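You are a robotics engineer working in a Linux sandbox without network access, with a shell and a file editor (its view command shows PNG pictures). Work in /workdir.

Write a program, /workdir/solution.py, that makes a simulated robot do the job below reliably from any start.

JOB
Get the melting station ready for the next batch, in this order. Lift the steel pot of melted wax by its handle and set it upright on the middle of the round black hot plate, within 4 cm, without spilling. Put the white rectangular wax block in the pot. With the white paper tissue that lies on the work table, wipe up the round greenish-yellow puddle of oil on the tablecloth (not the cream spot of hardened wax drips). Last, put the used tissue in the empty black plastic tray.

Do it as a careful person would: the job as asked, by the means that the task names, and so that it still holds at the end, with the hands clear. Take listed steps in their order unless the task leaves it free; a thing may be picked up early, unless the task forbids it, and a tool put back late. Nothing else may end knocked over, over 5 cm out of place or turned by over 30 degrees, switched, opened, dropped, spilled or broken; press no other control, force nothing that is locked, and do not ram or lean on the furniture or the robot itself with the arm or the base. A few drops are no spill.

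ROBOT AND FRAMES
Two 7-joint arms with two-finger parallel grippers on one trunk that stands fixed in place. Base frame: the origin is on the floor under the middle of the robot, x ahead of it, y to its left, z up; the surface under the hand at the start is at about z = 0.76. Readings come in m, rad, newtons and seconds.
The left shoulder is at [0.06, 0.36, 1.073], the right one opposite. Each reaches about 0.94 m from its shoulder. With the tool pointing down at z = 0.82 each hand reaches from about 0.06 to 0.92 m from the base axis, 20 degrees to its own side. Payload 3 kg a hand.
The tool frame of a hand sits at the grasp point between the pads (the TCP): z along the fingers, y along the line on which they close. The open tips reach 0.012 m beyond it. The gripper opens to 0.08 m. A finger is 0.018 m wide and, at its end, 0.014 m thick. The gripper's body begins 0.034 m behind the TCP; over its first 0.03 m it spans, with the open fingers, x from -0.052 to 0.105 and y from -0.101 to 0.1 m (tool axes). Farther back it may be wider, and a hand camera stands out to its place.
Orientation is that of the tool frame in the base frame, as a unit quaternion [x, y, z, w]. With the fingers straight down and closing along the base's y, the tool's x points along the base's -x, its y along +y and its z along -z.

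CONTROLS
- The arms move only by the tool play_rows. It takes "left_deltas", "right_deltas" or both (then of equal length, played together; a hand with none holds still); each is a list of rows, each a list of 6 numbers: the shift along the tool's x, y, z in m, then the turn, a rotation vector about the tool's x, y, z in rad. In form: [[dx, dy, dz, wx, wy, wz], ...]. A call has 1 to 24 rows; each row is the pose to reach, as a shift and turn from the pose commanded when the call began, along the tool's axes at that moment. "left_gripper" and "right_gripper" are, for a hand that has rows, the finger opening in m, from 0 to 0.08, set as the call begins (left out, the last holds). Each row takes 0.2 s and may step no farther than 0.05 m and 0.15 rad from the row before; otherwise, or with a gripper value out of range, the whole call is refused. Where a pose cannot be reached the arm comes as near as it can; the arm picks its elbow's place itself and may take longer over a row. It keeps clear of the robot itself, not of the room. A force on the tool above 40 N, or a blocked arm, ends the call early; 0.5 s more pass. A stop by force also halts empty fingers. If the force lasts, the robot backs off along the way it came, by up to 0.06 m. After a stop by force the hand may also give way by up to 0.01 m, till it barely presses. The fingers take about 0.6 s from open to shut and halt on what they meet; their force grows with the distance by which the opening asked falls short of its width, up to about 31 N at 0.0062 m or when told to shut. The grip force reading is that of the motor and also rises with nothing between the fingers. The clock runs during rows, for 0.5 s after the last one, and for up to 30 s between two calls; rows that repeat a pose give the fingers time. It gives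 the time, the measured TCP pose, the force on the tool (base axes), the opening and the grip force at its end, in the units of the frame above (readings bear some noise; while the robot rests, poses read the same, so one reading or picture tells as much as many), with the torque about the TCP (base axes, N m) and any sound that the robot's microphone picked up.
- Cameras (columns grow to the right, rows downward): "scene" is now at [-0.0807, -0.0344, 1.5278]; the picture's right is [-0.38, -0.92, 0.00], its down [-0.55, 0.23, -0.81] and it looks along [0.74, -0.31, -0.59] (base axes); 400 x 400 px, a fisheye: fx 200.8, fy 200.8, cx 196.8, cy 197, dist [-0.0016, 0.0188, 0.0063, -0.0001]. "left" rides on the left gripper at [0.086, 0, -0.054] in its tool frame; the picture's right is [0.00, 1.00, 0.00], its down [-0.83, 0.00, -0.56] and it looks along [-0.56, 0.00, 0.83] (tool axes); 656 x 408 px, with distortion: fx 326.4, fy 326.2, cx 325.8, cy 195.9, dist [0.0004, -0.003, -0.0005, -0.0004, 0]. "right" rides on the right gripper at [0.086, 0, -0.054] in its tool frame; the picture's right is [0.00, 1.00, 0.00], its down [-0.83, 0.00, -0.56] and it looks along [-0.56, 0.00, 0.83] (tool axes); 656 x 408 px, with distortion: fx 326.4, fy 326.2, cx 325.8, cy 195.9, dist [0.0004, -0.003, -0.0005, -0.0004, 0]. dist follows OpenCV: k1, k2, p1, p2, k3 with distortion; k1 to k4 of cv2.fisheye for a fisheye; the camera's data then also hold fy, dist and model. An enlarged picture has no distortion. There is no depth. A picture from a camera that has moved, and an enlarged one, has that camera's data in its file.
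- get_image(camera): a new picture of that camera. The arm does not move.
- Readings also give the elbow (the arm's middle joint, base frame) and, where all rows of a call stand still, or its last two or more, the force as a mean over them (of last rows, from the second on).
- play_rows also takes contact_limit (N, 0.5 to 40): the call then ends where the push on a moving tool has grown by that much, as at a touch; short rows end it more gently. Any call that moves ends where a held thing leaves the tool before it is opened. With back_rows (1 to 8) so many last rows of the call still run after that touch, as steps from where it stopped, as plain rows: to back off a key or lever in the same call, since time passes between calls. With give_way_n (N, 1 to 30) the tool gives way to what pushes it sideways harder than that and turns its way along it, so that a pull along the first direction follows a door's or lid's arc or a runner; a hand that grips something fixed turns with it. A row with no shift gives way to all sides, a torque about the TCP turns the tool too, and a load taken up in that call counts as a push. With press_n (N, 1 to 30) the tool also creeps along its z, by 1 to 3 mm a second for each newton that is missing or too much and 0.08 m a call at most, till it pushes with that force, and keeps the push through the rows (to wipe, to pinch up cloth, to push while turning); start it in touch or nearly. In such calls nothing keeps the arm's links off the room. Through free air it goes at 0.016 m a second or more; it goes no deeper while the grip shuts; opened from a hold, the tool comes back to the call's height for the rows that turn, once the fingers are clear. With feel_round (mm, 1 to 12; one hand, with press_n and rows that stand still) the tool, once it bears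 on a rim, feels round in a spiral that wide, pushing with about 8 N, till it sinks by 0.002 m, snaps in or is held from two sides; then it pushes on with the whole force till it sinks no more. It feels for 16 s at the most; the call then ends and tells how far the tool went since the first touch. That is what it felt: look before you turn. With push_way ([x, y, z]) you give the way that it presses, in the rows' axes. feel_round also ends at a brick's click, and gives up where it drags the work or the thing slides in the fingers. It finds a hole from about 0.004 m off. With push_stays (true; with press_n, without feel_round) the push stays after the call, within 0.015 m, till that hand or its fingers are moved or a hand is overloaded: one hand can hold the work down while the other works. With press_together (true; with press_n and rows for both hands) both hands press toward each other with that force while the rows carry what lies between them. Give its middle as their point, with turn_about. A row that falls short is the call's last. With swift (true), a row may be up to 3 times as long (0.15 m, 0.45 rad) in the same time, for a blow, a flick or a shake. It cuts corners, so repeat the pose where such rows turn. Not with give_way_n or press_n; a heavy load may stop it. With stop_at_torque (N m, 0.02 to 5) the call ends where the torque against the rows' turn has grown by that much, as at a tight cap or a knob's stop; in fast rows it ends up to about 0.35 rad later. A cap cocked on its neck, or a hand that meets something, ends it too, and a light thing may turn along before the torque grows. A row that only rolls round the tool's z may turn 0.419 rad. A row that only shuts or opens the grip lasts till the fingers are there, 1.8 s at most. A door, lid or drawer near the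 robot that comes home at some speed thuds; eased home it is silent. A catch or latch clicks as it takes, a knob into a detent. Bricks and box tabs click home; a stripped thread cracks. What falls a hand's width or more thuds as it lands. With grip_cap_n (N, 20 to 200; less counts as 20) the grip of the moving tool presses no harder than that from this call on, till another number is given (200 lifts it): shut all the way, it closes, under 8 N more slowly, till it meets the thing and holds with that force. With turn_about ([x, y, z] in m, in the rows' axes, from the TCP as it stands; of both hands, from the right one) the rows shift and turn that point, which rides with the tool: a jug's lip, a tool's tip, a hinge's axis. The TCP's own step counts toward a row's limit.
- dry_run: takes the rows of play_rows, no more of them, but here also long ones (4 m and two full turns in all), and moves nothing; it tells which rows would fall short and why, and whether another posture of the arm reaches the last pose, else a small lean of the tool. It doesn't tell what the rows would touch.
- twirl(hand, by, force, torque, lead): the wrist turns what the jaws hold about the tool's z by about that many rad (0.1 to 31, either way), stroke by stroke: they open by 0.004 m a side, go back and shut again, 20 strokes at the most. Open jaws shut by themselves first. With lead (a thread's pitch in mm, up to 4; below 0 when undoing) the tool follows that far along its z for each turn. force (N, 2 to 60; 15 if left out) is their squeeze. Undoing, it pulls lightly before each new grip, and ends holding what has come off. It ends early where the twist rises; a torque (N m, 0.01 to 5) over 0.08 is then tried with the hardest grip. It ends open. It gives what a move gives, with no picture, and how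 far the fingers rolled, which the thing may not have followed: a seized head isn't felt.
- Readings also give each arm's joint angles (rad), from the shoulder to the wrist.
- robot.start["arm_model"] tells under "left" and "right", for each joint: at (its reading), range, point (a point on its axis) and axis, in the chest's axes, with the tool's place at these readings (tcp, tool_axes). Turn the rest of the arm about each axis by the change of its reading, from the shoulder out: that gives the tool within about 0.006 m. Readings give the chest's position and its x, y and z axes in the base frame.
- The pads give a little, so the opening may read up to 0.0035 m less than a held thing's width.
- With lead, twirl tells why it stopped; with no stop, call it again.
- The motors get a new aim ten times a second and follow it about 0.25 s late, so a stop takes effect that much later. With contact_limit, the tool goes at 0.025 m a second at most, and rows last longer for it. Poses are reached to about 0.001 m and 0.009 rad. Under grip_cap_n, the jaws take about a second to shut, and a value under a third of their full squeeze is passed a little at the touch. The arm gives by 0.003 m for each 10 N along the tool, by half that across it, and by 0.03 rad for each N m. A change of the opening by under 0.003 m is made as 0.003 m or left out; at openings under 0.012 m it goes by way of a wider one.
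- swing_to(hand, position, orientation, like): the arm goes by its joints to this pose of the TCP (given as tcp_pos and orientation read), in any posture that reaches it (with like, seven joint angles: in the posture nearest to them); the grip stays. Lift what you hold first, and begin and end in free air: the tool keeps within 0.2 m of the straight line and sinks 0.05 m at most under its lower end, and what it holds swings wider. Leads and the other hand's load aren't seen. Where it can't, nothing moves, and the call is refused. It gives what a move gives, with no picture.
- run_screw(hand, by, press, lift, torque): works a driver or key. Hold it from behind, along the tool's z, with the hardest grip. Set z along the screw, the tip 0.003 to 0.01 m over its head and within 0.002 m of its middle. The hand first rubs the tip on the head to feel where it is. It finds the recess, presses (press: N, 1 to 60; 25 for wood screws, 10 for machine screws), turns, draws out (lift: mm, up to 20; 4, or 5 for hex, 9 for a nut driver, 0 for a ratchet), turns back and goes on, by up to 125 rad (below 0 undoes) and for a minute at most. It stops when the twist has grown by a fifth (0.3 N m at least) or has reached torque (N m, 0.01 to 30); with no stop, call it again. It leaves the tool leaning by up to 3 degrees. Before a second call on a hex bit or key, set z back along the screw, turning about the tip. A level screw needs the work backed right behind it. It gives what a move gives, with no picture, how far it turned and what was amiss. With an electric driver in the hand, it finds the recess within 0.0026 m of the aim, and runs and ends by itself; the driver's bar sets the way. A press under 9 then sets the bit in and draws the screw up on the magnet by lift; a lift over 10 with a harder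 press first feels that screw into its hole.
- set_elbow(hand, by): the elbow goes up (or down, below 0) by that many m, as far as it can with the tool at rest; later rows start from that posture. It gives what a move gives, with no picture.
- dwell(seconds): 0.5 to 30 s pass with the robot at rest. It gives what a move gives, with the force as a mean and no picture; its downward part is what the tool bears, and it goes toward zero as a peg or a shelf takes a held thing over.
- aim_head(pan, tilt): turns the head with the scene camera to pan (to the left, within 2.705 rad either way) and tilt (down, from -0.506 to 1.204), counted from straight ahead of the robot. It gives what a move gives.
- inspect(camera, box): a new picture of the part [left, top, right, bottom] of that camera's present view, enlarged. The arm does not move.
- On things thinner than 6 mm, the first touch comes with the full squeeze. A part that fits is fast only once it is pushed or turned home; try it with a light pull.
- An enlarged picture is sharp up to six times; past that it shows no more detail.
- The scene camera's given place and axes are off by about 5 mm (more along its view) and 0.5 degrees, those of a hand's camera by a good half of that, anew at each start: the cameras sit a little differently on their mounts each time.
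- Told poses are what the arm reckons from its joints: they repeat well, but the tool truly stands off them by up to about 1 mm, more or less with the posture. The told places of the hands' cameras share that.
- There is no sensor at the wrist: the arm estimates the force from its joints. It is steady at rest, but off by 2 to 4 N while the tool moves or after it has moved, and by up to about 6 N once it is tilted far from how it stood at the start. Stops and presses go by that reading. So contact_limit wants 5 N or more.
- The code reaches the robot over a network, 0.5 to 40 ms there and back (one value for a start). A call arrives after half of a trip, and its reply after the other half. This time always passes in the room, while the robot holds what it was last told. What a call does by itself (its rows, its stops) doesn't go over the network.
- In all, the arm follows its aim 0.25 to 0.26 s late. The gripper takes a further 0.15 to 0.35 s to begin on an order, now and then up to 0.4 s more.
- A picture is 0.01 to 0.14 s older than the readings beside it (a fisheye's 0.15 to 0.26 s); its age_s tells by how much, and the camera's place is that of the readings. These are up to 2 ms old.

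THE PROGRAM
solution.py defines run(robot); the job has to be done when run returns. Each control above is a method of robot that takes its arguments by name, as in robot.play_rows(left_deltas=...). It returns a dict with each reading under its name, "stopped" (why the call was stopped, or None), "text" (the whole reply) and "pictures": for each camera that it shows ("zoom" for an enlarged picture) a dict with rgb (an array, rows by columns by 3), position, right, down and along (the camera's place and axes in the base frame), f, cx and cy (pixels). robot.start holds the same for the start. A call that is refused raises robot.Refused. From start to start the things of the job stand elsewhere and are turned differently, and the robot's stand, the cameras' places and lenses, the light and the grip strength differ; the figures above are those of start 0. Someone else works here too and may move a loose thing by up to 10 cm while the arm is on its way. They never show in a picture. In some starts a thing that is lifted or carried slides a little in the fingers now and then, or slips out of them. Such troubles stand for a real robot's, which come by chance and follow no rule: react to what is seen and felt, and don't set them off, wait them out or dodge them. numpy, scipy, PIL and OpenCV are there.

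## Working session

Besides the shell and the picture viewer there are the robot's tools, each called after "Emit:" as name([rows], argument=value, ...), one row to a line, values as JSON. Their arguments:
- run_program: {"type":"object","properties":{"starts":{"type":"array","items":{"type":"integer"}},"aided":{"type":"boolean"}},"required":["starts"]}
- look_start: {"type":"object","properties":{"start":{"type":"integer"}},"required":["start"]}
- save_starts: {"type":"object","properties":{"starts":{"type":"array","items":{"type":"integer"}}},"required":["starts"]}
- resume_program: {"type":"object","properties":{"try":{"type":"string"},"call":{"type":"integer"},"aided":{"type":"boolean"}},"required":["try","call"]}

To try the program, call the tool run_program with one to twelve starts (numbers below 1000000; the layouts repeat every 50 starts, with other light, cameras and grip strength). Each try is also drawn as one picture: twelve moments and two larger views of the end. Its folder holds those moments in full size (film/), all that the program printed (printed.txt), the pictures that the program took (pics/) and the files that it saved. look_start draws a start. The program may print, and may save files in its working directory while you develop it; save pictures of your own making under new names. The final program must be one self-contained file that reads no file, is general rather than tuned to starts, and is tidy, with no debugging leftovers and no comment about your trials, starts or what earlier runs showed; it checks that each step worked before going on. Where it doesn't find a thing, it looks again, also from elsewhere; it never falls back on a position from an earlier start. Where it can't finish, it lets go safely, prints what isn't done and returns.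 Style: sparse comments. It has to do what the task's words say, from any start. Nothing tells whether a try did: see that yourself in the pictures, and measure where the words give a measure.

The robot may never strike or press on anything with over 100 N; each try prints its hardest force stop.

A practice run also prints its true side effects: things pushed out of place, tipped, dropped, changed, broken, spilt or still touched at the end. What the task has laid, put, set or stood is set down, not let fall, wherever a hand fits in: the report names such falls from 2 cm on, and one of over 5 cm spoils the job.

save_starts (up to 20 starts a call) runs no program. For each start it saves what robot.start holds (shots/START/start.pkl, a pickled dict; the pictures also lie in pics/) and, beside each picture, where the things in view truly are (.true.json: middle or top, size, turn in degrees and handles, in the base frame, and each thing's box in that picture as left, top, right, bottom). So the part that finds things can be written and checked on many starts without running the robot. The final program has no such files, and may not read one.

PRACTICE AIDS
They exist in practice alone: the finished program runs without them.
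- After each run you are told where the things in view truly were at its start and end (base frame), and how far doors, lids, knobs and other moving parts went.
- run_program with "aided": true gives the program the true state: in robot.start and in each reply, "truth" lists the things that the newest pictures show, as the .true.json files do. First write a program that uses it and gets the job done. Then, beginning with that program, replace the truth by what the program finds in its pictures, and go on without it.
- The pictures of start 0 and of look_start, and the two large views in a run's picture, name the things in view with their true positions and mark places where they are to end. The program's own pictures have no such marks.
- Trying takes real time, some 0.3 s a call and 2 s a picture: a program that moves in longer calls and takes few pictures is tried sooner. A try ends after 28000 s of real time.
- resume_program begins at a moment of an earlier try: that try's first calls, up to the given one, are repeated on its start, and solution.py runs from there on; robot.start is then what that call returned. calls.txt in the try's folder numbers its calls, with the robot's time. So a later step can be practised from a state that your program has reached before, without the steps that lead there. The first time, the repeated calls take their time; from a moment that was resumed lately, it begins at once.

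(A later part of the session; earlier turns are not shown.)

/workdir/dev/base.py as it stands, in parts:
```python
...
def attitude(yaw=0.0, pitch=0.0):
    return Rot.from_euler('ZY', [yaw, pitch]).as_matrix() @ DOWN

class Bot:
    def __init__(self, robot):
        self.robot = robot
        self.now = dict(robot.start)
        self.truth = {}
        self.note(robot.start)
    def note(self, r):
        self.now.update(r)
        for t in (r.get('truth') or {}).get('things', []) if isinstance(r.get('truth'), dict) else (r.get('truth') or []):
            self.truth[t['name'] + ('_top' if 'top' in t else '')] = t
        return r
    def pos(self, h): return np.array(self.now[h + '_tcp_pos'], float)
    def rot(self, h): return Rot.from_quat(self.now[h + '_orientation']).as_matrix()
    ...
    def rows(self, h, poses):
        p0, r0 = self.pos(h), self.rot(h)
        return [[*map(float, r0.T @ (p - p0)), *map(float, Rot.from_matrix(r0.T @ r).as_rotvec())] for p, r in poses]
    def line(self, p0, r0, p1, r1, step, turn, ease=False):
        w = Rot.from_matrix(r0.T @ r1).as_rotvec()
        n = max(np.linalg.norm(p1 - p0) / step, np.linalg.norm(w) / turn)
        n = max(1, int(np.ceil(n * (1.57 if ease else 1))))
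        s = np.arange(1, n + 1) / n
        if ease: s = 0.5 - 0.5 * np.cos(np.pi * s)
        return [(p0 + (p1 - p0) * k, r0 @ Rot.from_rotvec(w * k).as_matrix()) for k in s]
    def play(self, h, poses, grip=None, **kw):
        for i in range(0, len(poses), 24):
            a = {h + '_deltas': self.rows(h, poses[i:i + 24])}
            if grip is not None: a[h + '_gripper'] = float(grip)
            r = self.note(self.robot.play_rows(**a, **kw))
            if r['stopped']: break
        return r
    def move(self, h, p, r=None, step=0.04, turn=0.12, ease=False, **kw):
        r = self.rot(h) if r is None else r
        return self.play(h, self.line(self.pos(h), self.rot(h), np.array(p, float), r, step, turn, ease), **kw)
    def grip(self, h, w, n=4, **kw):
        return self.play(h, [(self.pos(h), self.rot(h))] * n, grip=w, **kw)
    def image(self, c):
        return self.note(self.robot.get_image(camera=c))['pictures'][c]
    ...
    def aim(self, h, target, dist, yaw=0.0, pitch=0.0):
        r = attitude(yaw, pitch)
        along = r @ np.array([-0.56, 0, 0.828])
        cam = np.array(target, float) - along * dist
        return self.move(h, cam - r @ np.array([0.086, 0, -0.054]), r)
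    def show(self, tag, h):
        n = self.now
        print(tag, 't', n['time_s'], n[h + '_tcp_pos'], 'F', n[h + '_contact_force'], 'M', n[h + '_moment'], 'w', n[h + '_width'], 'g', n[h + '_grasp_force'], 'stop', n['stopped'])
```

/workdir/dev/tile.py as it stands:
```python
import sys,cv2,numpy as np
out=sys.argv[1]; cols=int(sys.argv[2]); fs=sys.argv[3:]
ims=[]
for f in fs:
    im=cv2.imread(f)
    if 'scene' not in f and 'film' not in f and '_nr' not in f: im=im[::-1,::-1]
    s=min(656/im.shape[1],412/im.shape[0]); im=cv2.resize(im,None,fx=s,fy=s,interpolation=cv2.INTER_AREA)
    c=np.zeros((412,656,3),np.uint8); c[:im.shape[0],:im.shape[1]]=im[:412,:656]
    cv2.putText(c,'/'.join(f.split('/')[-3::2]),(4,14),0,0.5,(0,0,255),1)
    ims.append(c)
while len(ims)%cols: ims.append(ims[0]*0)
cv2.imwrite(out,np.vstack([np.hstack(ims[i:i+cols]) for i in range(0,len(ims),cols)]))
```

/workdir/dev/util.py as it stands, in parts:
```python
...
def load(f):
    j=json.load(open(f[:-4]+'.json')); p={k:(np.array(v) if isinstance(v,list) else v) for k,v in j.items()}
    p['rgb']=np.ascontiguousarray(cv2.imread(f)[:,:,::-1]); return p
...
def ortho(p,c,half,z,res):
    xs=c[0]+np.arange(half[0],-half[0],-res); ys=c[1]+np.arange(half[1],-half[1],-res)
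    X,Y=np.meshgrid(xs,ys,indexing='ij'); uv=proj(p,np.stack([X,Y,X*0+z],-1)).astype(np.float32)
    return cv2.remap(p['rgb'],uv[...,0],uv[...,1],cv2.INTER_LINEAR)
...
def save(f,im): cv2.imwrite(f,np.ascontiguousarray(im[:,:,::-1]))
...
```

View /workdir/dev/t.png

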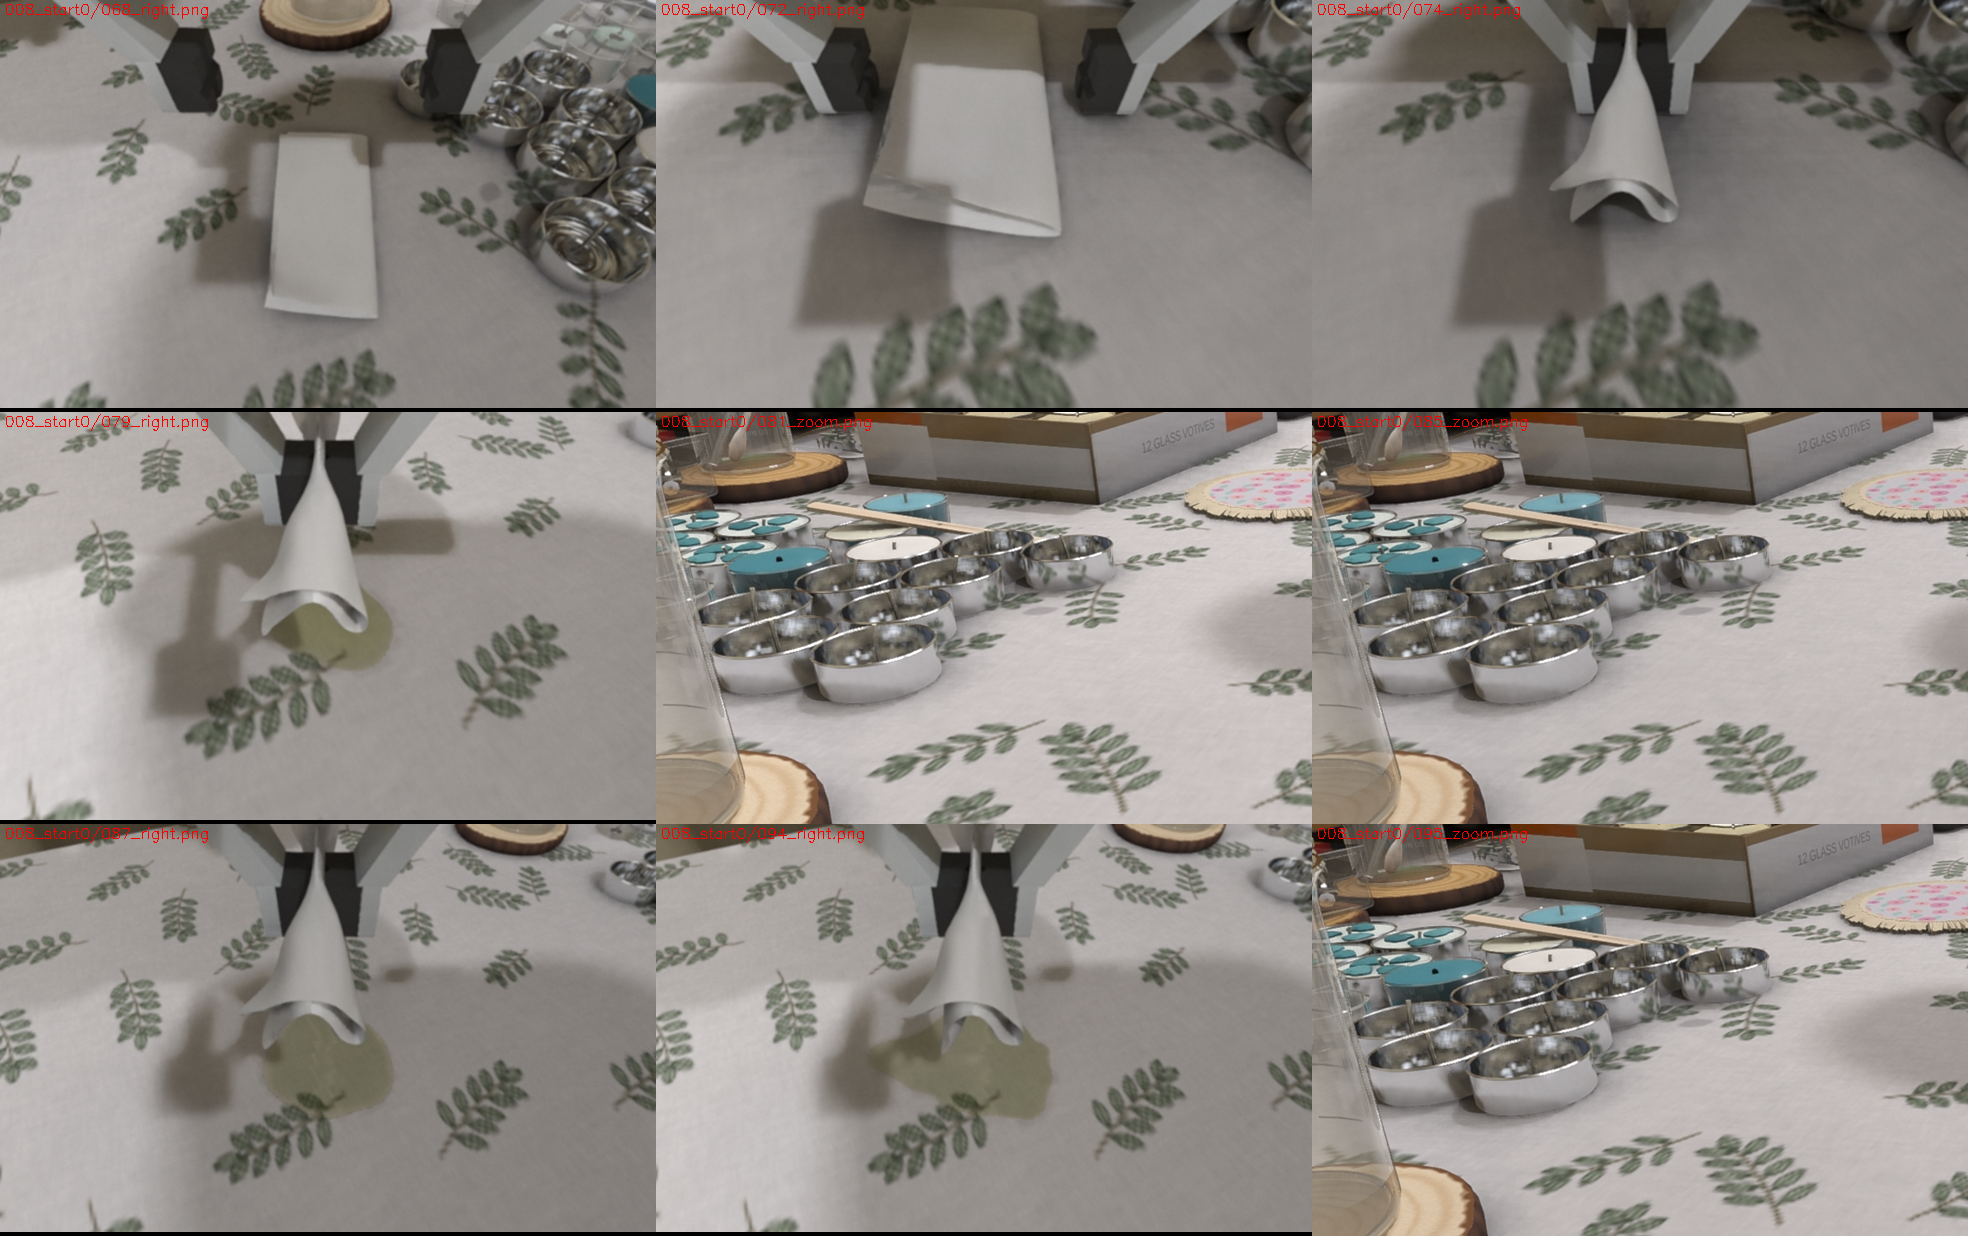

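```bash
cd /workdir; cat runs/008_start0/calls.txt | tail -32 | tr '\n' ';'; cat > dev/e3.py <<'E'
def tr(b, n, cam='scene'):
    b.image(cam)
    t = b.truth.get(n)
    print('   ', n, {k: v for k, v in t.items() if k not in ('name', 'box', 'size', 'own_corners')})
    return t
def run(robot):
    b = Bot(robot)
    R = attitude(np.radians(63.4)); x = R[:, 0]; y = R[:, 1]
    p = np.array([0.498, -0.099, 0.772])
    def peek():
        q = b.pos('right'); q[2] = 0.80
        b.move('right', q, R)
        b.move('right', p - x * 0.05 + [0, 0, 0.10], R); tr(b, 'paper tissue', 'right')
    peek()
    for k in range(3):
        b.move('right', p - y * 0.045 + [0, 0, 0.02], R)
        b.move('right', p - y * 0.045 + [0, 0, 0.001], R, step=0.005)
        for j in range(2):
            b.move('right', p + y * 0.045 + [0, 0, 0.001], R, step=0.006); b.show('wipe', 'right')
            b.move('right', p - y * 0.045 + [0, 0, 0.001], R, step=0.006); b.show('wipe', 'right')
        peek()
E
cat dev/base.py dev/e3.py > solution.py
cat > dev/pud.py <<'E'
import sys,glob; sys.path.insert(0,'dev')
from util import *
run=sys.argv[1]; c=(float(sys.argv[2]),float(sys.argv[3])); cam=sys.argv[4] if len(sys.argv)>4 else 'right'
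fs=sorted(glob.glob(run+f'/pics/*_{cam}.png')); print([f.split('/')[-1] for f in fs])
o=[ortho(load(f),c,(0.09,0.09),0.76,0.0006) for f in fs]
while len(o)%4: o.append(o[0]*0)
save('dev/t.png',np.vstack([np.hstack(o[i:i+4]) for i in range(0,len(o),4)]))
E
```

```text
47 65.3 s get_image;48 65.3 s get_image;49 67.3 s play_rows;50 70.7 s play_rows;51 72.0 s play_rows;52 74.0 s play_rows;53 76.2 s play_rows;54 77.7 s play_rows;55 77.7 s get_image;56 78.9 s play_rows;57 81.4 s play_rows;58 81.5 s get_image;59 83.4 s play_rows;60 83.4 s get_image;61 84.6 s play_rows;62 84.6 s get_image;63 86.9 s play_rows;64 87.0 s get_image;65 87.0 s get_image;66 87.0 s inspect;67 88.0 s play_rows;68 90.1 s play_rows;69 90.1 s get_image;70 90.2 s inspect;71 91.7 s play_rows;72 91.8 s get_image;73 93.9 s play_rows;74 96.1 s play_rows;75 98.1 s play_rows;76 99.6 s play_rows;77 99.6 s get_image;78 99.7 s inspect;
```

Emit:
resume_program(try="runs/008_start0", call=63, aided=true)

```text
start 0: the program ran to its end; ended at 147 s after 30 calls; force stops 0; side effects: tissue is still touched; picture: runs/009_start0/film.png
truly, at the start (base frame, m): melting pot middle [0.53, 0.09, 0.792], turned -90.0 degrees; hot plate top [0.83, 0.21, 0.832], turned -90.0 degrees; wax block middle [0.399, -0.159, 0.769], turned -121.0 degrees; paper tissue middle [0.681, -0.114, 0.767], its own corners [[0.685, -0.064, 0.766], [0.681, -0.064, 0.766], [0.681, -0.064, 0.767], [0.685, -0.065, 0.767]], 29% lying open; black plastic tray middle [0.458, -0.322, 0.772], turned -11.0 degrees; power strip switch middle [0.619, 0.362, 0.79], turned to 12.0 degrees (shut -12.0, open 12.0); plastic beaker middle [0.768, 0.045, 0.816], turned -132.0 degrees; hot plate plug middle [0.7, 0.363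, 0.79], turned -90.0 degrees; empty tealight tin middle [0.775, 0.406, 0.868], turned -93.0 degrees; empty tealight tin middle [0.801, 0.395, 0.872], turned -80.0 degrees; empty tealight tin middle [0.763, 0.402, 0.847], turned -74.0 degrees; heat dial middle [0.786, 0.149, 0.782], turned to 0.0 degrees (shut 0.0, open 180.0); hot plate cord middle [0.638, 0.307, 0.749]; power strip middle [0.663, 0.363, 0.774], turned -90.0 degrees; hot plate middle [0.83, 0.21, 0.796], turned -90.0 degrees; empty tealight tin middle [0.753, 0.422, 0.84], turned -91.0 degrees
truly, at the end (base frame, m): melting pot middle [0.781, 0.198, 0.864], turned -79.0 degrees; hot plate top [0.83, 0.21, 0.832], turned -90.0 degrees; wax block middle [0.831, 0.211, 0.845], turned 0.0 degrees; paper tissue middle [0.52, -0.054, 0.871], its own corners [[0.536, -0.011, 0.859], [0.535, -0.012, 0.86], [0.533, -0.011, 0.862], [0.53, -0.01, 0.871]], 9% lying open; black plastic tray middle [0.458, -0.322, 0.772], turned -11.0 degrees; plastic beaker middle [0.768, 0.045, 0.816], turned -132.0 degrees; hot plate cord middle [0.638, 0.307, 0.749]; wicked tealight tin middle [0.775, -0.068, 0.77], turned 126.0 degrees; wood slice coaster middle [0.764, 0.049, 0.765], turned -50.0 degrees; power strip switch middle [0.619, 0.362, 0.79], turned to 12.0 degrees (shut -12.0, open 12.0); wicked tealight tin middle [0.794, -0.103, 0.77], turned -57.0 degrees; power strip middle [0.663, 0.363, 0.774], turned -90.0 degrees; wicked tealight tin middle [0.814, -0.068, 0.77], turned 172.0 degrees; hot plate plug middle [0.7, 0.363, 0.79], turned -90.0 degrees; hot plate middle [0.83, 0.21, 0.796], turned -90.0 degrees; wicked tealight tin middle [0.845, -0.092, 0.77], turned -22.0 degrees
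truly, parts that move: power strip switch turns from -12 (shut) to 12 (open) degrees: 12 at the start, 12 to 12 on the way, 12 at the end; heat dial turns from 0 (shut) to 180 (open) degrees: 0 at the start, 0 to 0 on the way, 0 at the end
    paper tissue {'centre': [0.52, -0.053, 0.872], 'corners': [[0.546, -0.016, 0.867], [0.529, -0.01, 0.872], [0.486, -0.087, 0.871], [0.509, -0.1, 0.867]], 'top_z': 0.886, 'lies_open': 0.09}
wipe t 95.6 [0.4577, -0.0795, 0.7735] F [1.9, 1.3, -1.7] M [-0.26, 0.24, -0.04] w 0.0027 g 30.9 stop None
wipe t 99.2 [0.5382, -0.1185, 0.7729] F [-1.3, 2.2, 0.3] M [-0.17, -0.15, -0.09] w 0.0027 g 31.0 stop None
wipe t 102.7 [0.4577, -0.0793, 0.773] F [1.7, 1.0, -1.6] M [-0.02, 0.25, 0.1] w 0.0027 g 31.0 stop None
wipe t 106.2 [0.5385, -0.1196, 0.7729] F [-1.2, 0.6, -2.0] M [-0.03, -0.02, -0.07] w 0.0027 g 31.0 stop None
    paper tissue {'centre': [0.521, -0.053, 0.871], 'corners': [[0.547, -0.016, 0.867], [0.53, -0.009, 0.871], [0.488, -0.088, 0.87], [0.51, -0.1, 0.866]], 'top_z': 0.885, 'lies_open': 0.09}
wipe t 114.3 [0.4576, -0.0792, 0.7729] F [0.4, 0.5, -2.5] M [-0.09, 0.11, -0.01] w 0.0027 g 30.9 stop None
wipe t 117.8 [0.5382, -0.1192, 0.7724] F [0.7, 0.3, -0.1] M [-0.14, 0.28, 0.01] w 0.0027 g 31.4 stop None
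wipe t 121.4 [0.4583, -0.0786, 0.7729] F [1.8, -0.5, -1.1] M [0.08, 0.18, 0.19] w 0.0027 g 31.4 stop None
wipe t 124.9 [0.5378, -0.1189, 0.773] F [0.6, 1.7, 0.0] M [-0.27, 0.03, -0.06] w 0.0027 g 31.1 stop None
    paper tissue {'centre': [0.521, -0.053, 0.872], 'corners': [[0.547, -0.016, 0.868], [0.531, -0.009, 0.872], [0.488, -0.087, 0.871], [0.51, -0.099, 0.867]], 'top_z': 0.886, 'lies_open': 0.09}
wipe t 133.8 [0.4578, -0.0788, 0.7722] F [1.3, 0.3, -0.8] M [-0.07, 0.37, -0.14] w 0.0027 g 30.9 stop None
wipe t 137.3 [0.5381, -0.119, 0.7729] F [-0.1, 0.3, -0.7] M [-0.32, 0.1, -0.18] w 0.0027 g 31.2 stop None
wipe t 140.9 [0.4573, -0.079, 0.7734] F [1.0, 1.1, -2.0] M [-0.16, 0.03, -0.02] w 0.0027 g 31.2 stop None
wipe t 144.6 [0.5379, -0.1194, 0.7727] F [0.2, 0.9, -1.4] M [-0.1, -0.02, 0.05] w 0.0027 g 31.4 stop None
    paper tissue {'centre': [0.52, -0.054, 0.871], 'corners': [[0.546, -0.017, 0.867], [0.53, -0.01, 0.871], [0.487, -0.088, 0.87], [0.509, -0.1, 0.866]], 'top_z': 0.885, 'lies_open': 0.09}
```

```bash
cd /workdir; R=$(ls -d runs/* | tail -1); python3 dev/pud.py $R 0.498 -0.099
```

```text
['083_right.png', '095_right.png', '106_right.png', '118_right.png']
```

View /workdir/dev/t.png

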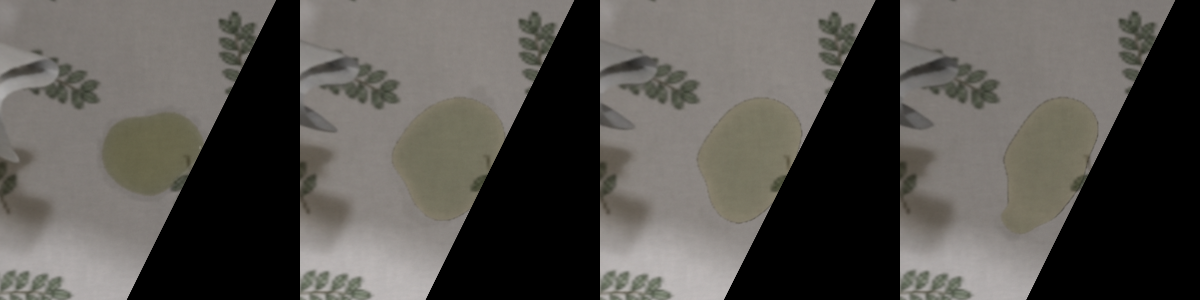

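```bash
cd /workdir; python3 - <<'E'
s=open('dev/base.py').read()
s=s.replace("""        self.note(robot.start)
""","""        self.note(robot.start)
        self.cmd = {h: (self.pos(h), self.rot(h)) for h in ('left', 'right')}
""")
s=s.replace("""        p0, r0 = self.pos(h), self.rot(h)
        return [[""","""        p0, r0 = self.cmd[h]
        return [[""")
s=s.replace("""            if r['stopped']: break
""","""            self.cmd[h] = poses[i:i + 24][-1]
            if r['stopped'] or 'press_n' in kw: self.cmd[h] = (self.pos(h), self.rot(h))
            if r['stopped']: break
""")
s=s.replace("r = self.rot(h) if r is None else r","r = self.cmd[h][1] if r is None else r")
s=s.replace("self.line(self.pos(h), self.rot(h), np","self.line(*self.cmd[h], np")
s=s.replace("[(self.pos(h), self.rot(h))] * n","[self.cmd[h]] * n")
open('dev/base.py','w').write(s)
E
cat > dev/e3.py <<'E'
def tr(b, n, cam='scene'):
    b.image(cam)
    t = b.truth.get(n)
    print('   ', n, {k: v for k, v in t.items() if k not in ('name', 'box', 'size', 'own_corners')})
    return t
def run(robot):
    b = Bot(robot)
    p = np.array([0.498, -0.099, 0.772])
    b.aim('left', [0.52, -0.099, 0.76], 0.34, -1.57, -0.25); b.image('left')
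    c = np.array([0.681, -0.115, 0.772]); R = attitude(np.radians(63.4 - 90))
    x = R[:, 0]; y = R[:, 1]
    b.move('right', c + [0, 0, 0.12], R, grip=0.03)
    b.move('right', c + [0, 0, 0.014], R); b.show('near', 'right')
    b.move('right', c + [0, 0, -0.008], R, step=0.002, contact_limit=5); b.show('touch', 'right')
    z0 = b.pos('right')[2]; c[2] = p[2] = z0 - 0.0005
    b.move('right', c, R); b.show('press', 'right'); tr(b, 'paper tissue', 'right')
    b.move('right', c + (p - c) * 0.2, R, step=0.008); b.show('drag', 'right'); tr(b, 'paper tissue', 'right')
    b.move('right', p, R, step=0.012); b.show('drag', 'right'); tr(b, 'paper tissue', 'right')
    b.move('right', p + x * 0.07, R, step=0.008); b.show('drag', 'right'); tr(b, 'paper tissue', 'left')
    for k in range(2):
        b.move('right', p - x * 0.08, R, step=0.008); b.show('drag', 'right'); tr(b, 'paper tissue', 'left')
        b.move('right', p + x * 0.07, R, step=0.008); b.show('drag', 'right'); tr(b, 'paper tissue', 'left')
    b.move('right', p - x * 0.12, R, step=0.008); b.show('drag', 'right'); tr(b, 'paper tissue', 'left'); b.image('right')
E
cat dev/base.py dev/e3.py > solution.py
```

```text
(no output)
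```

Emit:
run_program(starts=[0], aided=true)

```text
start 0: the program ran to its end; ended at 40 s after 24 calls; force stops 0; side effects: none; picture: runs/010_start0/film.png
truly, at the start (base frame, m): melting pot middle [0.53, 0.09, 0.792], turned -90.0 degrees; hot plate top [0.83, 0.21, 0.832], turned -90.0 degrees; wax block middle [0.399, -0.159, 0.769], turned -121.0 degrees; paper tissue middle [0.681, -0.114, 0.767], its own corners [[0.685, -0.064, 0.766], [0.681, -0.064, 0.766], [0.681, -0.064, 0.767], [0.685, -0.065, 0.767]], 29% lying open; black plastic tray middle [0.458, -0.322, 0.772], turned -11.0 degrees; power strip switch middle [0.619, 0.362, 0.79], turned to 12.0 degrees (shut -12.0, open 12.0); plastic beaker middle [0.768, 0.045, 0.816], turned -132.0 degrees; hot plate plug middle [0.7, 0.363, 0.79], turned -90.0 degrees; empty tealight tin middle [0.775, 0.406, 0.868], turned -93.0 degrees; empty tealight tin middle [0.801, 0.395, 0.872], turned -80.0 degrees; empty tealight tin middle [0.763, 0.402, 0.847], turned -74.0 degrees; heat dial middle [0.786, 0.149, 0.782], turned to 0.0 degrees (shut 0.0, open 180.0); hot plate cord middle [0.638, 0.307, 0.749]; power strip middle [0.663, 0.363, 0.774], turned -90.0 degrees; hot plate middle [0.83, 0.21, 0.796], turned -90.0 degrees; empty tealight tin middle [0.753, 0.422, 0.84], turned -91.0 degrees
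truly, at the end (base frame, m): melting pot middle [0.53, 0.09, 0.792], turned -90.0 degrees; wax block middle [0.399, -0.159, 0.769], turned -121.0 degrees; paper tissue middle [0.521, -0.099, 0.761], its own corners [[0.52, -0.056, 0.76], [0.513, -0.053, 0.763], [0.509, -0.085, 0.761], [0.546, -0.089, 0.761]], 15% lying open; black plastic tray middle [0.458, -0.322, 0.772], turned -11.0 degrees; wicked tealight tin middle [0.767, -0.181, 0.77], turned 4.0 degrees; wicked tealight tin middle [0.775, -0.068, 0.77], turned 126.0 degrees; wicked tealight tin middle [0.798, -0.143, 0.771], turned -157.0 degrees; wicked tealight tin middle [0.794, -0.103, 0.77], turned -57.0 degrees; wicked tealight tin middle [0.806, -0.181, 0.77], turned 17.0 degrees; fringed coaster middle [0.718, -0.334, 0.762], turned -90.0 degrees; wicked tealight tin middle [0.814, -0.068, 0.77], turned 172.0 degrees; wicked tealight tin middle [0.835, -0.13, 0.771], turned -70.0 degrees; white tealight middle [0.843, -0.168, 0.767], turned -63.0 degrees; wick holder stick middle [0.847, -0.206, 0.773], turned -164.0 degrees; wicked tealight tin middle [0.845, -0.092, 0.77], turned -22.0 degrees; wood slice coaster middle [0.764, 0.049, 0.765], turned -50.0 degrees
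truly, parts that move: power strip switch turns from -12 (shut) to 12 (open) degrees: 12 at the start, 12 to 12 on the way, 12 at the end; heat dial turns from 0 (shut) to 180 (open) degrees: 0 at the start, 0 to 0 on the way, 0 at the end
.084, 0.762], [0.681, -0.064, 0.761], [0.641, -0.148, 0.76], [0.678, -0.167, 0.762]], 'top_z': 0.771, 'lies_open': 0.29}
drag t 11.3 [0.6446, -0.1123, 0.7739] F [1.7, 1.0, 0.3] M [-0.12, 0.06, 0.0] w 0.0302 g 0.1 stop None
    paper tissue {'centre': [0.645, -0.111, 0.761], 'corners': [[0.686, -0.081, 0.767], [0.646, -0.061, 0.761], [0.606, -0.145, 0.76], [0.643, -0.165, 0.763]], 'top_z': 0.768, 'lies_open': 0.28}
drag t 14.5 [0.4987, -0.0989, 0.7744] F [3.3, -0.2, 0.5] M [-0.1, 0.35, 0.01] w 0.0302 g 0.0 stop None
    paper tissue {'centre': [0.527, -0.099, 0.765], 'corners': [[0.558, -0.058, 0.768], [0.517, -0.05, 0.76], [0.488, -0.136, 0.76], [0.527, -0.15, 0.769]], 'top_z': 0.779, 'lies_open': 0.29}
drag t 16.9 [0.4347, -0.0671, 0.7746] F [1.2, 0.5, -1.6] M [-0.19, 0.07, 0.06] w 0.0302 g 0.0 stop None
    paper tissue {'centre': [0.528, -0.099, 0.764], 'corners': [[0.558, -0.058, 0.767], [0.516, -0.049, 0.76], [0.488, -0.136, 0.76], [0.527, -0.15, 0.769]], 'top_z': 0.779, 'lies_open': 0.29}
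drag t 21.3 [0.5689, -0.1342, 0.7735] F [-0.6, 1.5, 1.9] M [-0.18, 0.17, -0.1] w 0.0302 g 0.1 stop None
    paper tissue {'centre': [0.554, -0.112, 0.762], 'corners': [[0.597, -0.09, 0.765], [0.557, -0.06, 0.772], [0.506, -0.134, 0.76], [0.546, -0.16, 0.76]], 'top_z': 0.774, 'lies_open': 0.32}
drag t 25.7 [0.4359, -0.0672, 0.7744] F [0.3, 0.0, -1.2] M [-0.07, 0.15, 0.14] w 0.0302 g 0.1 stop None
    paper tissue {'centre': [0.506, -0.091, 0.762], 'corners': [[0.526, -0.049, 0.765], [0.487, -0.052, 0.771], [0.483, -0.127, 0.76], [0.503, -0.133, 0.761]], 'top_z': 0.781, 'lies_open': 0.17}
drag t 30.0 [0.5693, -0.1349, 0.7737] F [-0.5, 1.7, -1.0] M [-0.38, 0.18, 0.07] w 0.0302 g 0.0 stop None
    paper tissue {'centre': [0.523, -0.099, 0.761], 'corners': [[0.558, -0.076, 0.762], [0.517, -0.051, 0.767], [0.501, -0.133, 0.762], [0.507, -0.136, 0.761]], 'top_z': 0.775, 'lies_open': 0.18}
drag t 34.4 [0.4354, -0.0676, 0.7746] F [1.0, 0.7, -0.8] M [-0.18, 0.06, 0.0] w 0.0302 g 0.0 stop None
    paper tissue {'centre': [0.51, -0.093, 0.762], 'corners': [[0.539, -0.07, 0.772], [0.505, -0.051, 0.764], [0.485, -0.121, 0.761], [0.495, -0.127, 0.761]], 'top_z': 0.776, 'lies_open': 0.12}
drag t 39.8 [0.6052, -0.1526, 0.7732] F [0.5, 0.6, -1.9] M [-0.05, 0.33, -0.12] w 0.0302 g 0.1 stop None
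    paper tissue {'centre': [0.521, -0.099, 0.761], 'corners': [[0.553, -0.075, 0.76], [0.513, -0.053, 0.763], [0.505, -0.135, 0.762], [0.51, -0.136, 0.76]], 'top_z': 0.776, 'lies_open': 0.15}
```

```bash
cd /workdir; R=$(ls -d runs/* | tail -1); head -8 $R/printed.txt; python3 dev/pud.py $R 0.498 -0.099 left; cp dev/t.png dev/t1.png; python3 dev/tile.py dev/t2.png 2 $(ls $R/pics/*_right.png | tail -4)
```

```text
near t 6.8 [0.6804, -0.114, 0.7864] F [-0.2, 1.6, -2.0] M [-0.34, 0.04, 0.03] w 0.0302 g 0.0 stop None
touch t 9.0 [0.6809, -0.1139, 0.7742] F [0.6, 0.4, 1.4] M [-0.13, 0.3, 0.06] w 0.0302 g 0.0 stop stopped in row 9 (right hand): the force on the tool changed by as much as was asked; the commanded pose now lies on the row's line, as far along as the tool got
press t 9.8 [0.6807, -0.1147, 0.7738] F [0.6, 1.0, 2.9] M [-0.02, 0.22, -0.21] w 0.0302 g 0.0 stop None
    paper tissue {'centre': [0.68, -0.113, 0.761], 'corners': [[0.723, -0.084, 0.762], [0.681, -0.064, 0.761], [0.641, -0.148, 0.76], [0.678, -0.167, 0.762]], 'top_z': 0.771, 'lies_open': 0.29}
drag t 11.3 [0.6446, -0.1123, 0.7739] F [1.7, 1.0, 0.3] M [-0.12, 0.06, 0.0] w 0.0302 g 0.1 stop None
    paper tissue {'centre': [0.645, -0.111, 0.761], 'corners': [[0.686, -0.081, 0.767], [0.646, -0.061, 0.761], [0.606, -0.145, 0.76], [0.643, -0.165, 0.763]], 'top_z': 0.768, 'lies_open': 0.28}
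drag t 14.5 [0.4987, -0.0989, 0.7744] F [3.3, -0.2, 0.5] M [-0.1, 0.35, 0.01] w 0.0302 g 0.0 stop None
    paper tissue {'centre': [0.527, -0.099, 0.765], 'corners': [[0.558, -0.058, 0.768], [0.517, -0.05, 0.76], [0.488, -0.136, 0.76], [0.527, -0.15, 0.769]], 'top_z': 0.779, 'lies_open': 0.29}
['000_left.png', '002_left.png', '016_left.png', '018_left.png', '021_left.png', '023_left.png', '026_left.png', '029_left.png']
```

View /workdir/dev/t1.png

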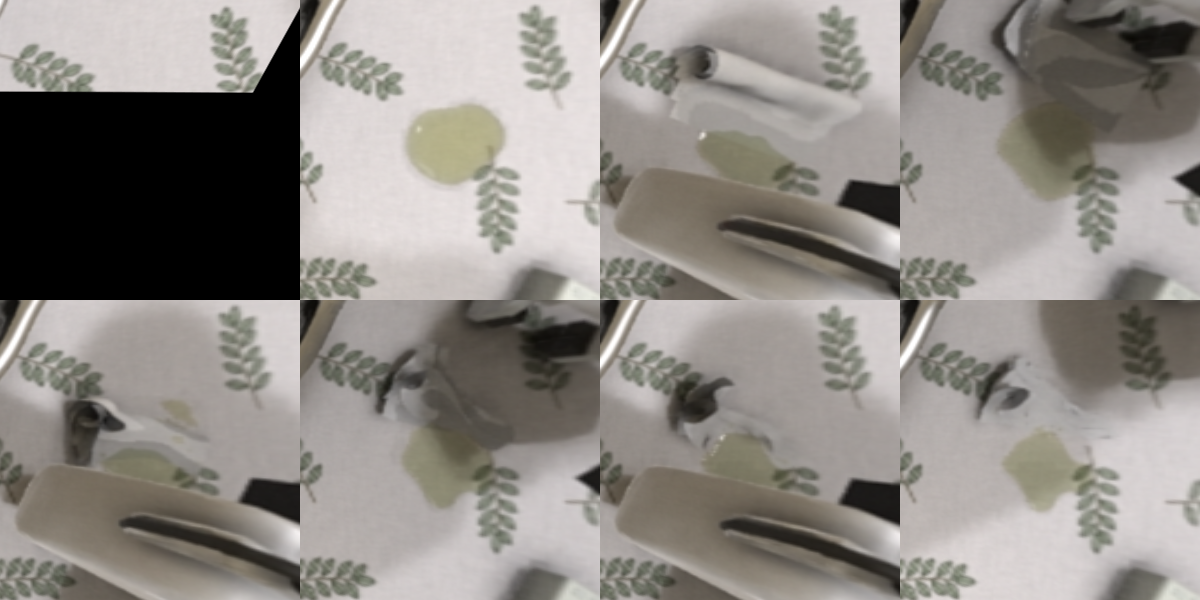

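```bash
cd /workdir; cat > dev/e3.py <<'E'
def tr(b, n, cam='scene'):
    b.image(cam)
    t = b.truth.get(n)
    print('   ', n, {k: v for k, v in t.items() if k not in ('name', 'box', 'size', 'own_corners')})
    return t
def run(robot):
    b = Bot(robot)
    p = np.array([0.498, -0.099, 0.76])
    b.aim('left', [0.51, -0.099, 0.775], 0.26, -1.57, -0.6); b.image('left')
    yaw = np.radians(63.4)
    c = np.array([0.681, -0.115, 0.772]); R = attitude(yaw)
    c = c + R[:, 0] * 0.028
    b.move('right', c + [0, 0, 0.12], R, grip=0.066)
    b.move('right', c + [0, 0, 0.01], R)
    b.move('right', c + [0, 0, -0.008], R, step=0.002, contact_limit=5); b.show('touch', 'right')
    b.grip('right', 0.0); b.show('grip', 'right'); tr(b, 'paper tissue', 'right')
    b.move('right', c + [0, 0, 0.1], R)
    R = attitude(0.0, 0.7); u = np.array([1.0, 0, 0])
    b.move('right', p + u * 0.03 + [0, 0, 0.1], R); tr(b, 'paper tissue', 'left'); b.image('right')
    for k in range(3):
        b.move('right', p + u * 0.0 + [0, 0, 0.07], R)
        b.move('right', p - u * 0.0 + [0, 0, 0.021], R, step=0.012); tr(b, 'paper tissue', 'left')
        b.move('right', p - u * 0.09 + [0, 0, 0.021], R, step=0.005); b.show('drag', 'right'); tr(b, 'paper tissue', 'left')
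    b.move('right', p - u * 0.09 + [0, 0, 0.1], R); tr(b, 'paper tissue', 'left'); b.image('right')
E
cat dev/base.py dev/e3.py > solution.py
```

```text
(no output)
```

Emit:
run_program(starts=[0], aided=true)

```text
start 0: the program ran to its end; ended at 38 s after 29 calls; force stops 0; side effects: tissue is still touched; picture: runs/011_start0/film.png
truly, at the start (base frame, m): melting pot middle [0.53, 0.09, 0.792], turned -90.0 degrees; hot plate top [0.83, 0.21, 0.832], turned -90.0 degrees; wax block middle [0.399, -0.159, 0.769], turned -121.0 degrees; paper tissue middle [0.681, -0.114, 0.767], its own corners [[0.685, -0.064, 0.766], [0.681, -0.064, 0.766], [0.681, -0.064, 0.767], [0.685, -0.065, 0.767]], 29% lying open; black plastic tray middle [0.458, -0.322, 0.772], turned -11.0 degrees; power strip switch middle [0.619, 0.362, 0.79], turned to 12.0 degrees (shut -12.0, open 12.0); plastic beaker middle [0.768, 0.045, 0.816], turned -132.0 degrees; hot plate plug middle [0.7, 0.363, 0.79], turned -90.0 degrees; empty tealight tin middle [0.775, 0.406, 0.868], turned -93.0 degrees; empty tealight tin middle [0.801, 0.395, 0.872], turned -80.0 degrees; empty tealight tin middle [0.763, 0.402, 0.847], turned -74.0 degrees; heat dial middle [0.786, 0.149, 0.782], turned to 0.0 degrees (shut 0.0, open 180.0); hot plate cord middle [0.638, 0.307, 0.749]; power strip middle [0.663, 0.363, 0.774], turned -90.0 degrees; hot plate middle [0.83, 0.21, 0.796], turned -90.0 degrees; empty tealight tin middle [0.753, 0.422, 0.84], turned -91.0 degrees
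truly, at the end (base frame, m): melting pot middle [0.53, 0.09, 0.792], turned -90.0 degrees; wax block middle [0.399, -0.159, 0.769], turned -121.0 degrees; paper tissue middle [0.422, -0.102, 0.848], its own corners [[0.434, -0.095, 0.824], [0.439, -0.092, 0.826], [0.434, -0.084, 0.824], [0.457, -0.108, 0.826]], 10% lying open; black plastic tray middle [0.458, -0.322, 0.772], turned -11.0 degrees; plastic beaker middle [0.768, 0.045, 0.816], turned -132.0 degrees; wood slice coaster middle [0.764, 0.049, 0.765], turned -50.0 degrees; wicked tealight tin middle [0.775, -0.068, 0.77], turned 126.0 degrees; hot plate cord middle [0.638, 0.307, 0.749]; wicked tealight tin middle [0.794, -0.103, 0.77], turned -57.0 degrees; wicked tealight tin middle [0.767, -0.181, 0.77], turned 4.0 degrees; wicked tealight tin middle [0.798, -0.143, 0.771], turned -157.0 degrees; power strip middle [0.663, 0.363, 0.774], turned -90.0 degrees; hot plate plug middle [0.7, 0.363, 0.79], turned -90.0 degrees; wicked tealight tin middle [0.835, -0.13, 0.771], turned -70.0 degrees; wicked tealight tin middle [0.806, -0.181, 0.77], turned 17.0 degrees; fringed coaster middle [0.718, -0.334, 0.762], turned -90.0 degrees
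truly, parts that move: power strip switch turns from -12 (shut) to 12 (open) degrees: 12 at the start, 12 to 12 on the way, 12 at the end; heat dial turns from 0 (shut) to 180 (open) degrees: 0 at the start, 0 to 0 on the way, 0 at the end
touch t 9.6 [0.6688, -0.1393, 0.7718] F [0.5, 0.6, 0.2] M [-0.14, 0.28, 0.1] w 0.066 g 0.1 stop stopped in row 8 (right hand): the force on the tool changed by as much as was asked; the commanded pose now lies on the row's line, as far along as the tool got
grip t 12.1 [0.6683, -0.1391, 0.772] F [1.2, 0.6, -3.4] M [-0.25, 0.13, -0.02] w 0.003 g 31.2 stop None
    paper tissue {'centre': [0.68, -0.114, 0.77], 'corners': [[0.717, -0.084, 0.76], [0.68, -0.067, 0.76], [0.654, -0.149, 0.767], [0.66, -0.158, 0.769]], 'top_z': 0.783, 'lies_open': 0.14}
    paper tissue {'centre': [0.546, -0.101, 0.841], 'corners': [[0.576, -0.088, 0.808], [0.513, -0.091, 0.867], [0.506, -0.098, 0.865], [0.568, -0.126, 0.807]], 'top_z': 0.882, 'lies_open': 0.11}
    paper tissue {'centre': [0.517, -0.104, 0.773], 'corners': [[0.556, -0.091, 0.762], [0.483, -0.09, 0.787], [0.476, -0.098, 0.786], [0.547, -0.135, 0.766]], 'top_z': 0.802, 'lies_open': 0.14}
drag t 22.9 [0.4077, -0.0985, 0.7811] F [1.0, -1.9, -1.2] M [0.2, 0.13, -0.09] w 0.0027 g 31.3 stop None
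    paper tissue {'centre': [0.428, -0.103, 0.773], 'corners': [[0.467, -0.09, 0.762], [0.394, -0.09, 0.788], [0.386, -0.097, 0.786], [0.465, -0.126, 0.764]], 'top_z': 0.802, 'lies_open': 0.12}
    paper tissue {'centre': [0.512, -0.103, 0.774], 'corners': [[0.553, -0.118, 0.764], [0.483, -0.091, 0.787], [0.476, -0.098, 0.786], [0.543, -0.128, 0.763]], 'top_z': 0.802, 'lies_open': 0.11}
drag t 29.8 [0.408, -0.0988, 0.7813] F [-0.3, -1.5, -1.3] M [0.31, 0.27, 0.1] w 0.0027 g 31.2 stop None
    paper tissue {'centre': [0.427, -0.102, 0.774], 'corners': [[0.462, -0.123, 0.767], [0.455, -0.082, 0.766], [0.386, -0.098, 0.786], [0.386, -0.098, 0.786]], 'top_z': 0.803, 'lies_open': 0.12}
    paper tissue {'centre': [0.512, -0.102, 0.774], 'corners': [[0.548, -0.116, 0.763], [0.53, -0.081, 0.76], [0.476, -0.098, 0.786], [0.476, -0.098, 0.786]], 'top_z': 0.803, 'lies_open': 0.11}
drag t 36.7 [0.4079, -0.0985, 0.7814] F [1.5, -0.8, -2.6] M [0.04, 0.31, 0.01] w 0.0027 g 31.0 stop None
    paper tissue {'centre': [0.426, -0.101, 0.773], 'corners': [[0.461, -0.096, 0.772], [0.394, -0.09, 0.788], [0.386, -0.097, 0.786], [0.461, -0.122, 0.765]], 'top_z': 0.803, 'lies_open': 0.12}
    paper tissue {'centre': [0.422, -0.102, 0.848], 'corners': [[0.457, -0.108, 0.827], [0.393, -0.091, 0.867], [0.386, -0.098, 0.865], [0.447, -0.121, 0.827]], 'top_z': 0.882, 'lies_open': 0.1}
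```

```bash
cd /workdir; R=$(ls -d runs/* | tail -1); head -4 $R/printed.txt; cat > dev/crop.py <<'E'
import sys,cv2,numpy as np
out=sys.argv[1]; cols=int(sys.argv[2]); l,t,r,b=map(int,sys.argv[3].split(',')); s=float(sys.argv[4]); fs=sys.argv[5:]
ims=[]
for f in fs:
    im=cv2.imread(f)[::-1,::-1][t:b,l:r]; im=cv2.resize(im,None,fx=s,fy=s,interpolation=cv2.INTER_CUBIC)
    cv2.putText(im,f.split('/')[-1],(4,14),0,0.5,(0,0,255),1); ims.append(im)
while len(ims)%cols: ims.append(ims[0]*0)
cv2.imwrite(out,np.vstack([np.hstack(ims[i:i+cols]) for i in range(0,len(ims),cols)]))
E
python3 dev/crop.py dev/t1.png 3 190,90,470,270 1.7 $(ls $R/pics/*_left.png | tail -9)
```

```text
touch t 9.6 [0.6688, -0.1393, 0.7718] F [0.5, 0.6, 0.2] M [-0.14, 0.28, 0.1] w 0.066 g 0.1 stop stopped in row 8 (right hand): the force on the tool changed by as much as was asked; the commanded pose now lies on the row's line, as far along as the tool got
grip t 12.1 [0.6683, -0.1391, 0.772] F [1.2, 0.6, -3.4] M [-0.25, 0.13, -0.02] w 0.003 g 31.2 stop None
    paper tissue {'centre': [0.68, -0.114, 0.77], 'corners': [[0.717, -0.084, 0.76], [0.68, -0.067, 0.76], [0.654, -0.149, 0.767], [0.66, -0.158, 0.769]], 'top_z': 0.783, 'lies_open': 0.14}
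    paper tissue {'centre': [0.546, -0.101, 0.841], 'corners': [[0.576, -0.088, 0.808], [0.513, -0.091, 0.867], [0.506, -0.098, 0.865], [0.568, -0.126, 0.807]], 'top_z': 0.882, 'lies_open': 0.11}
```

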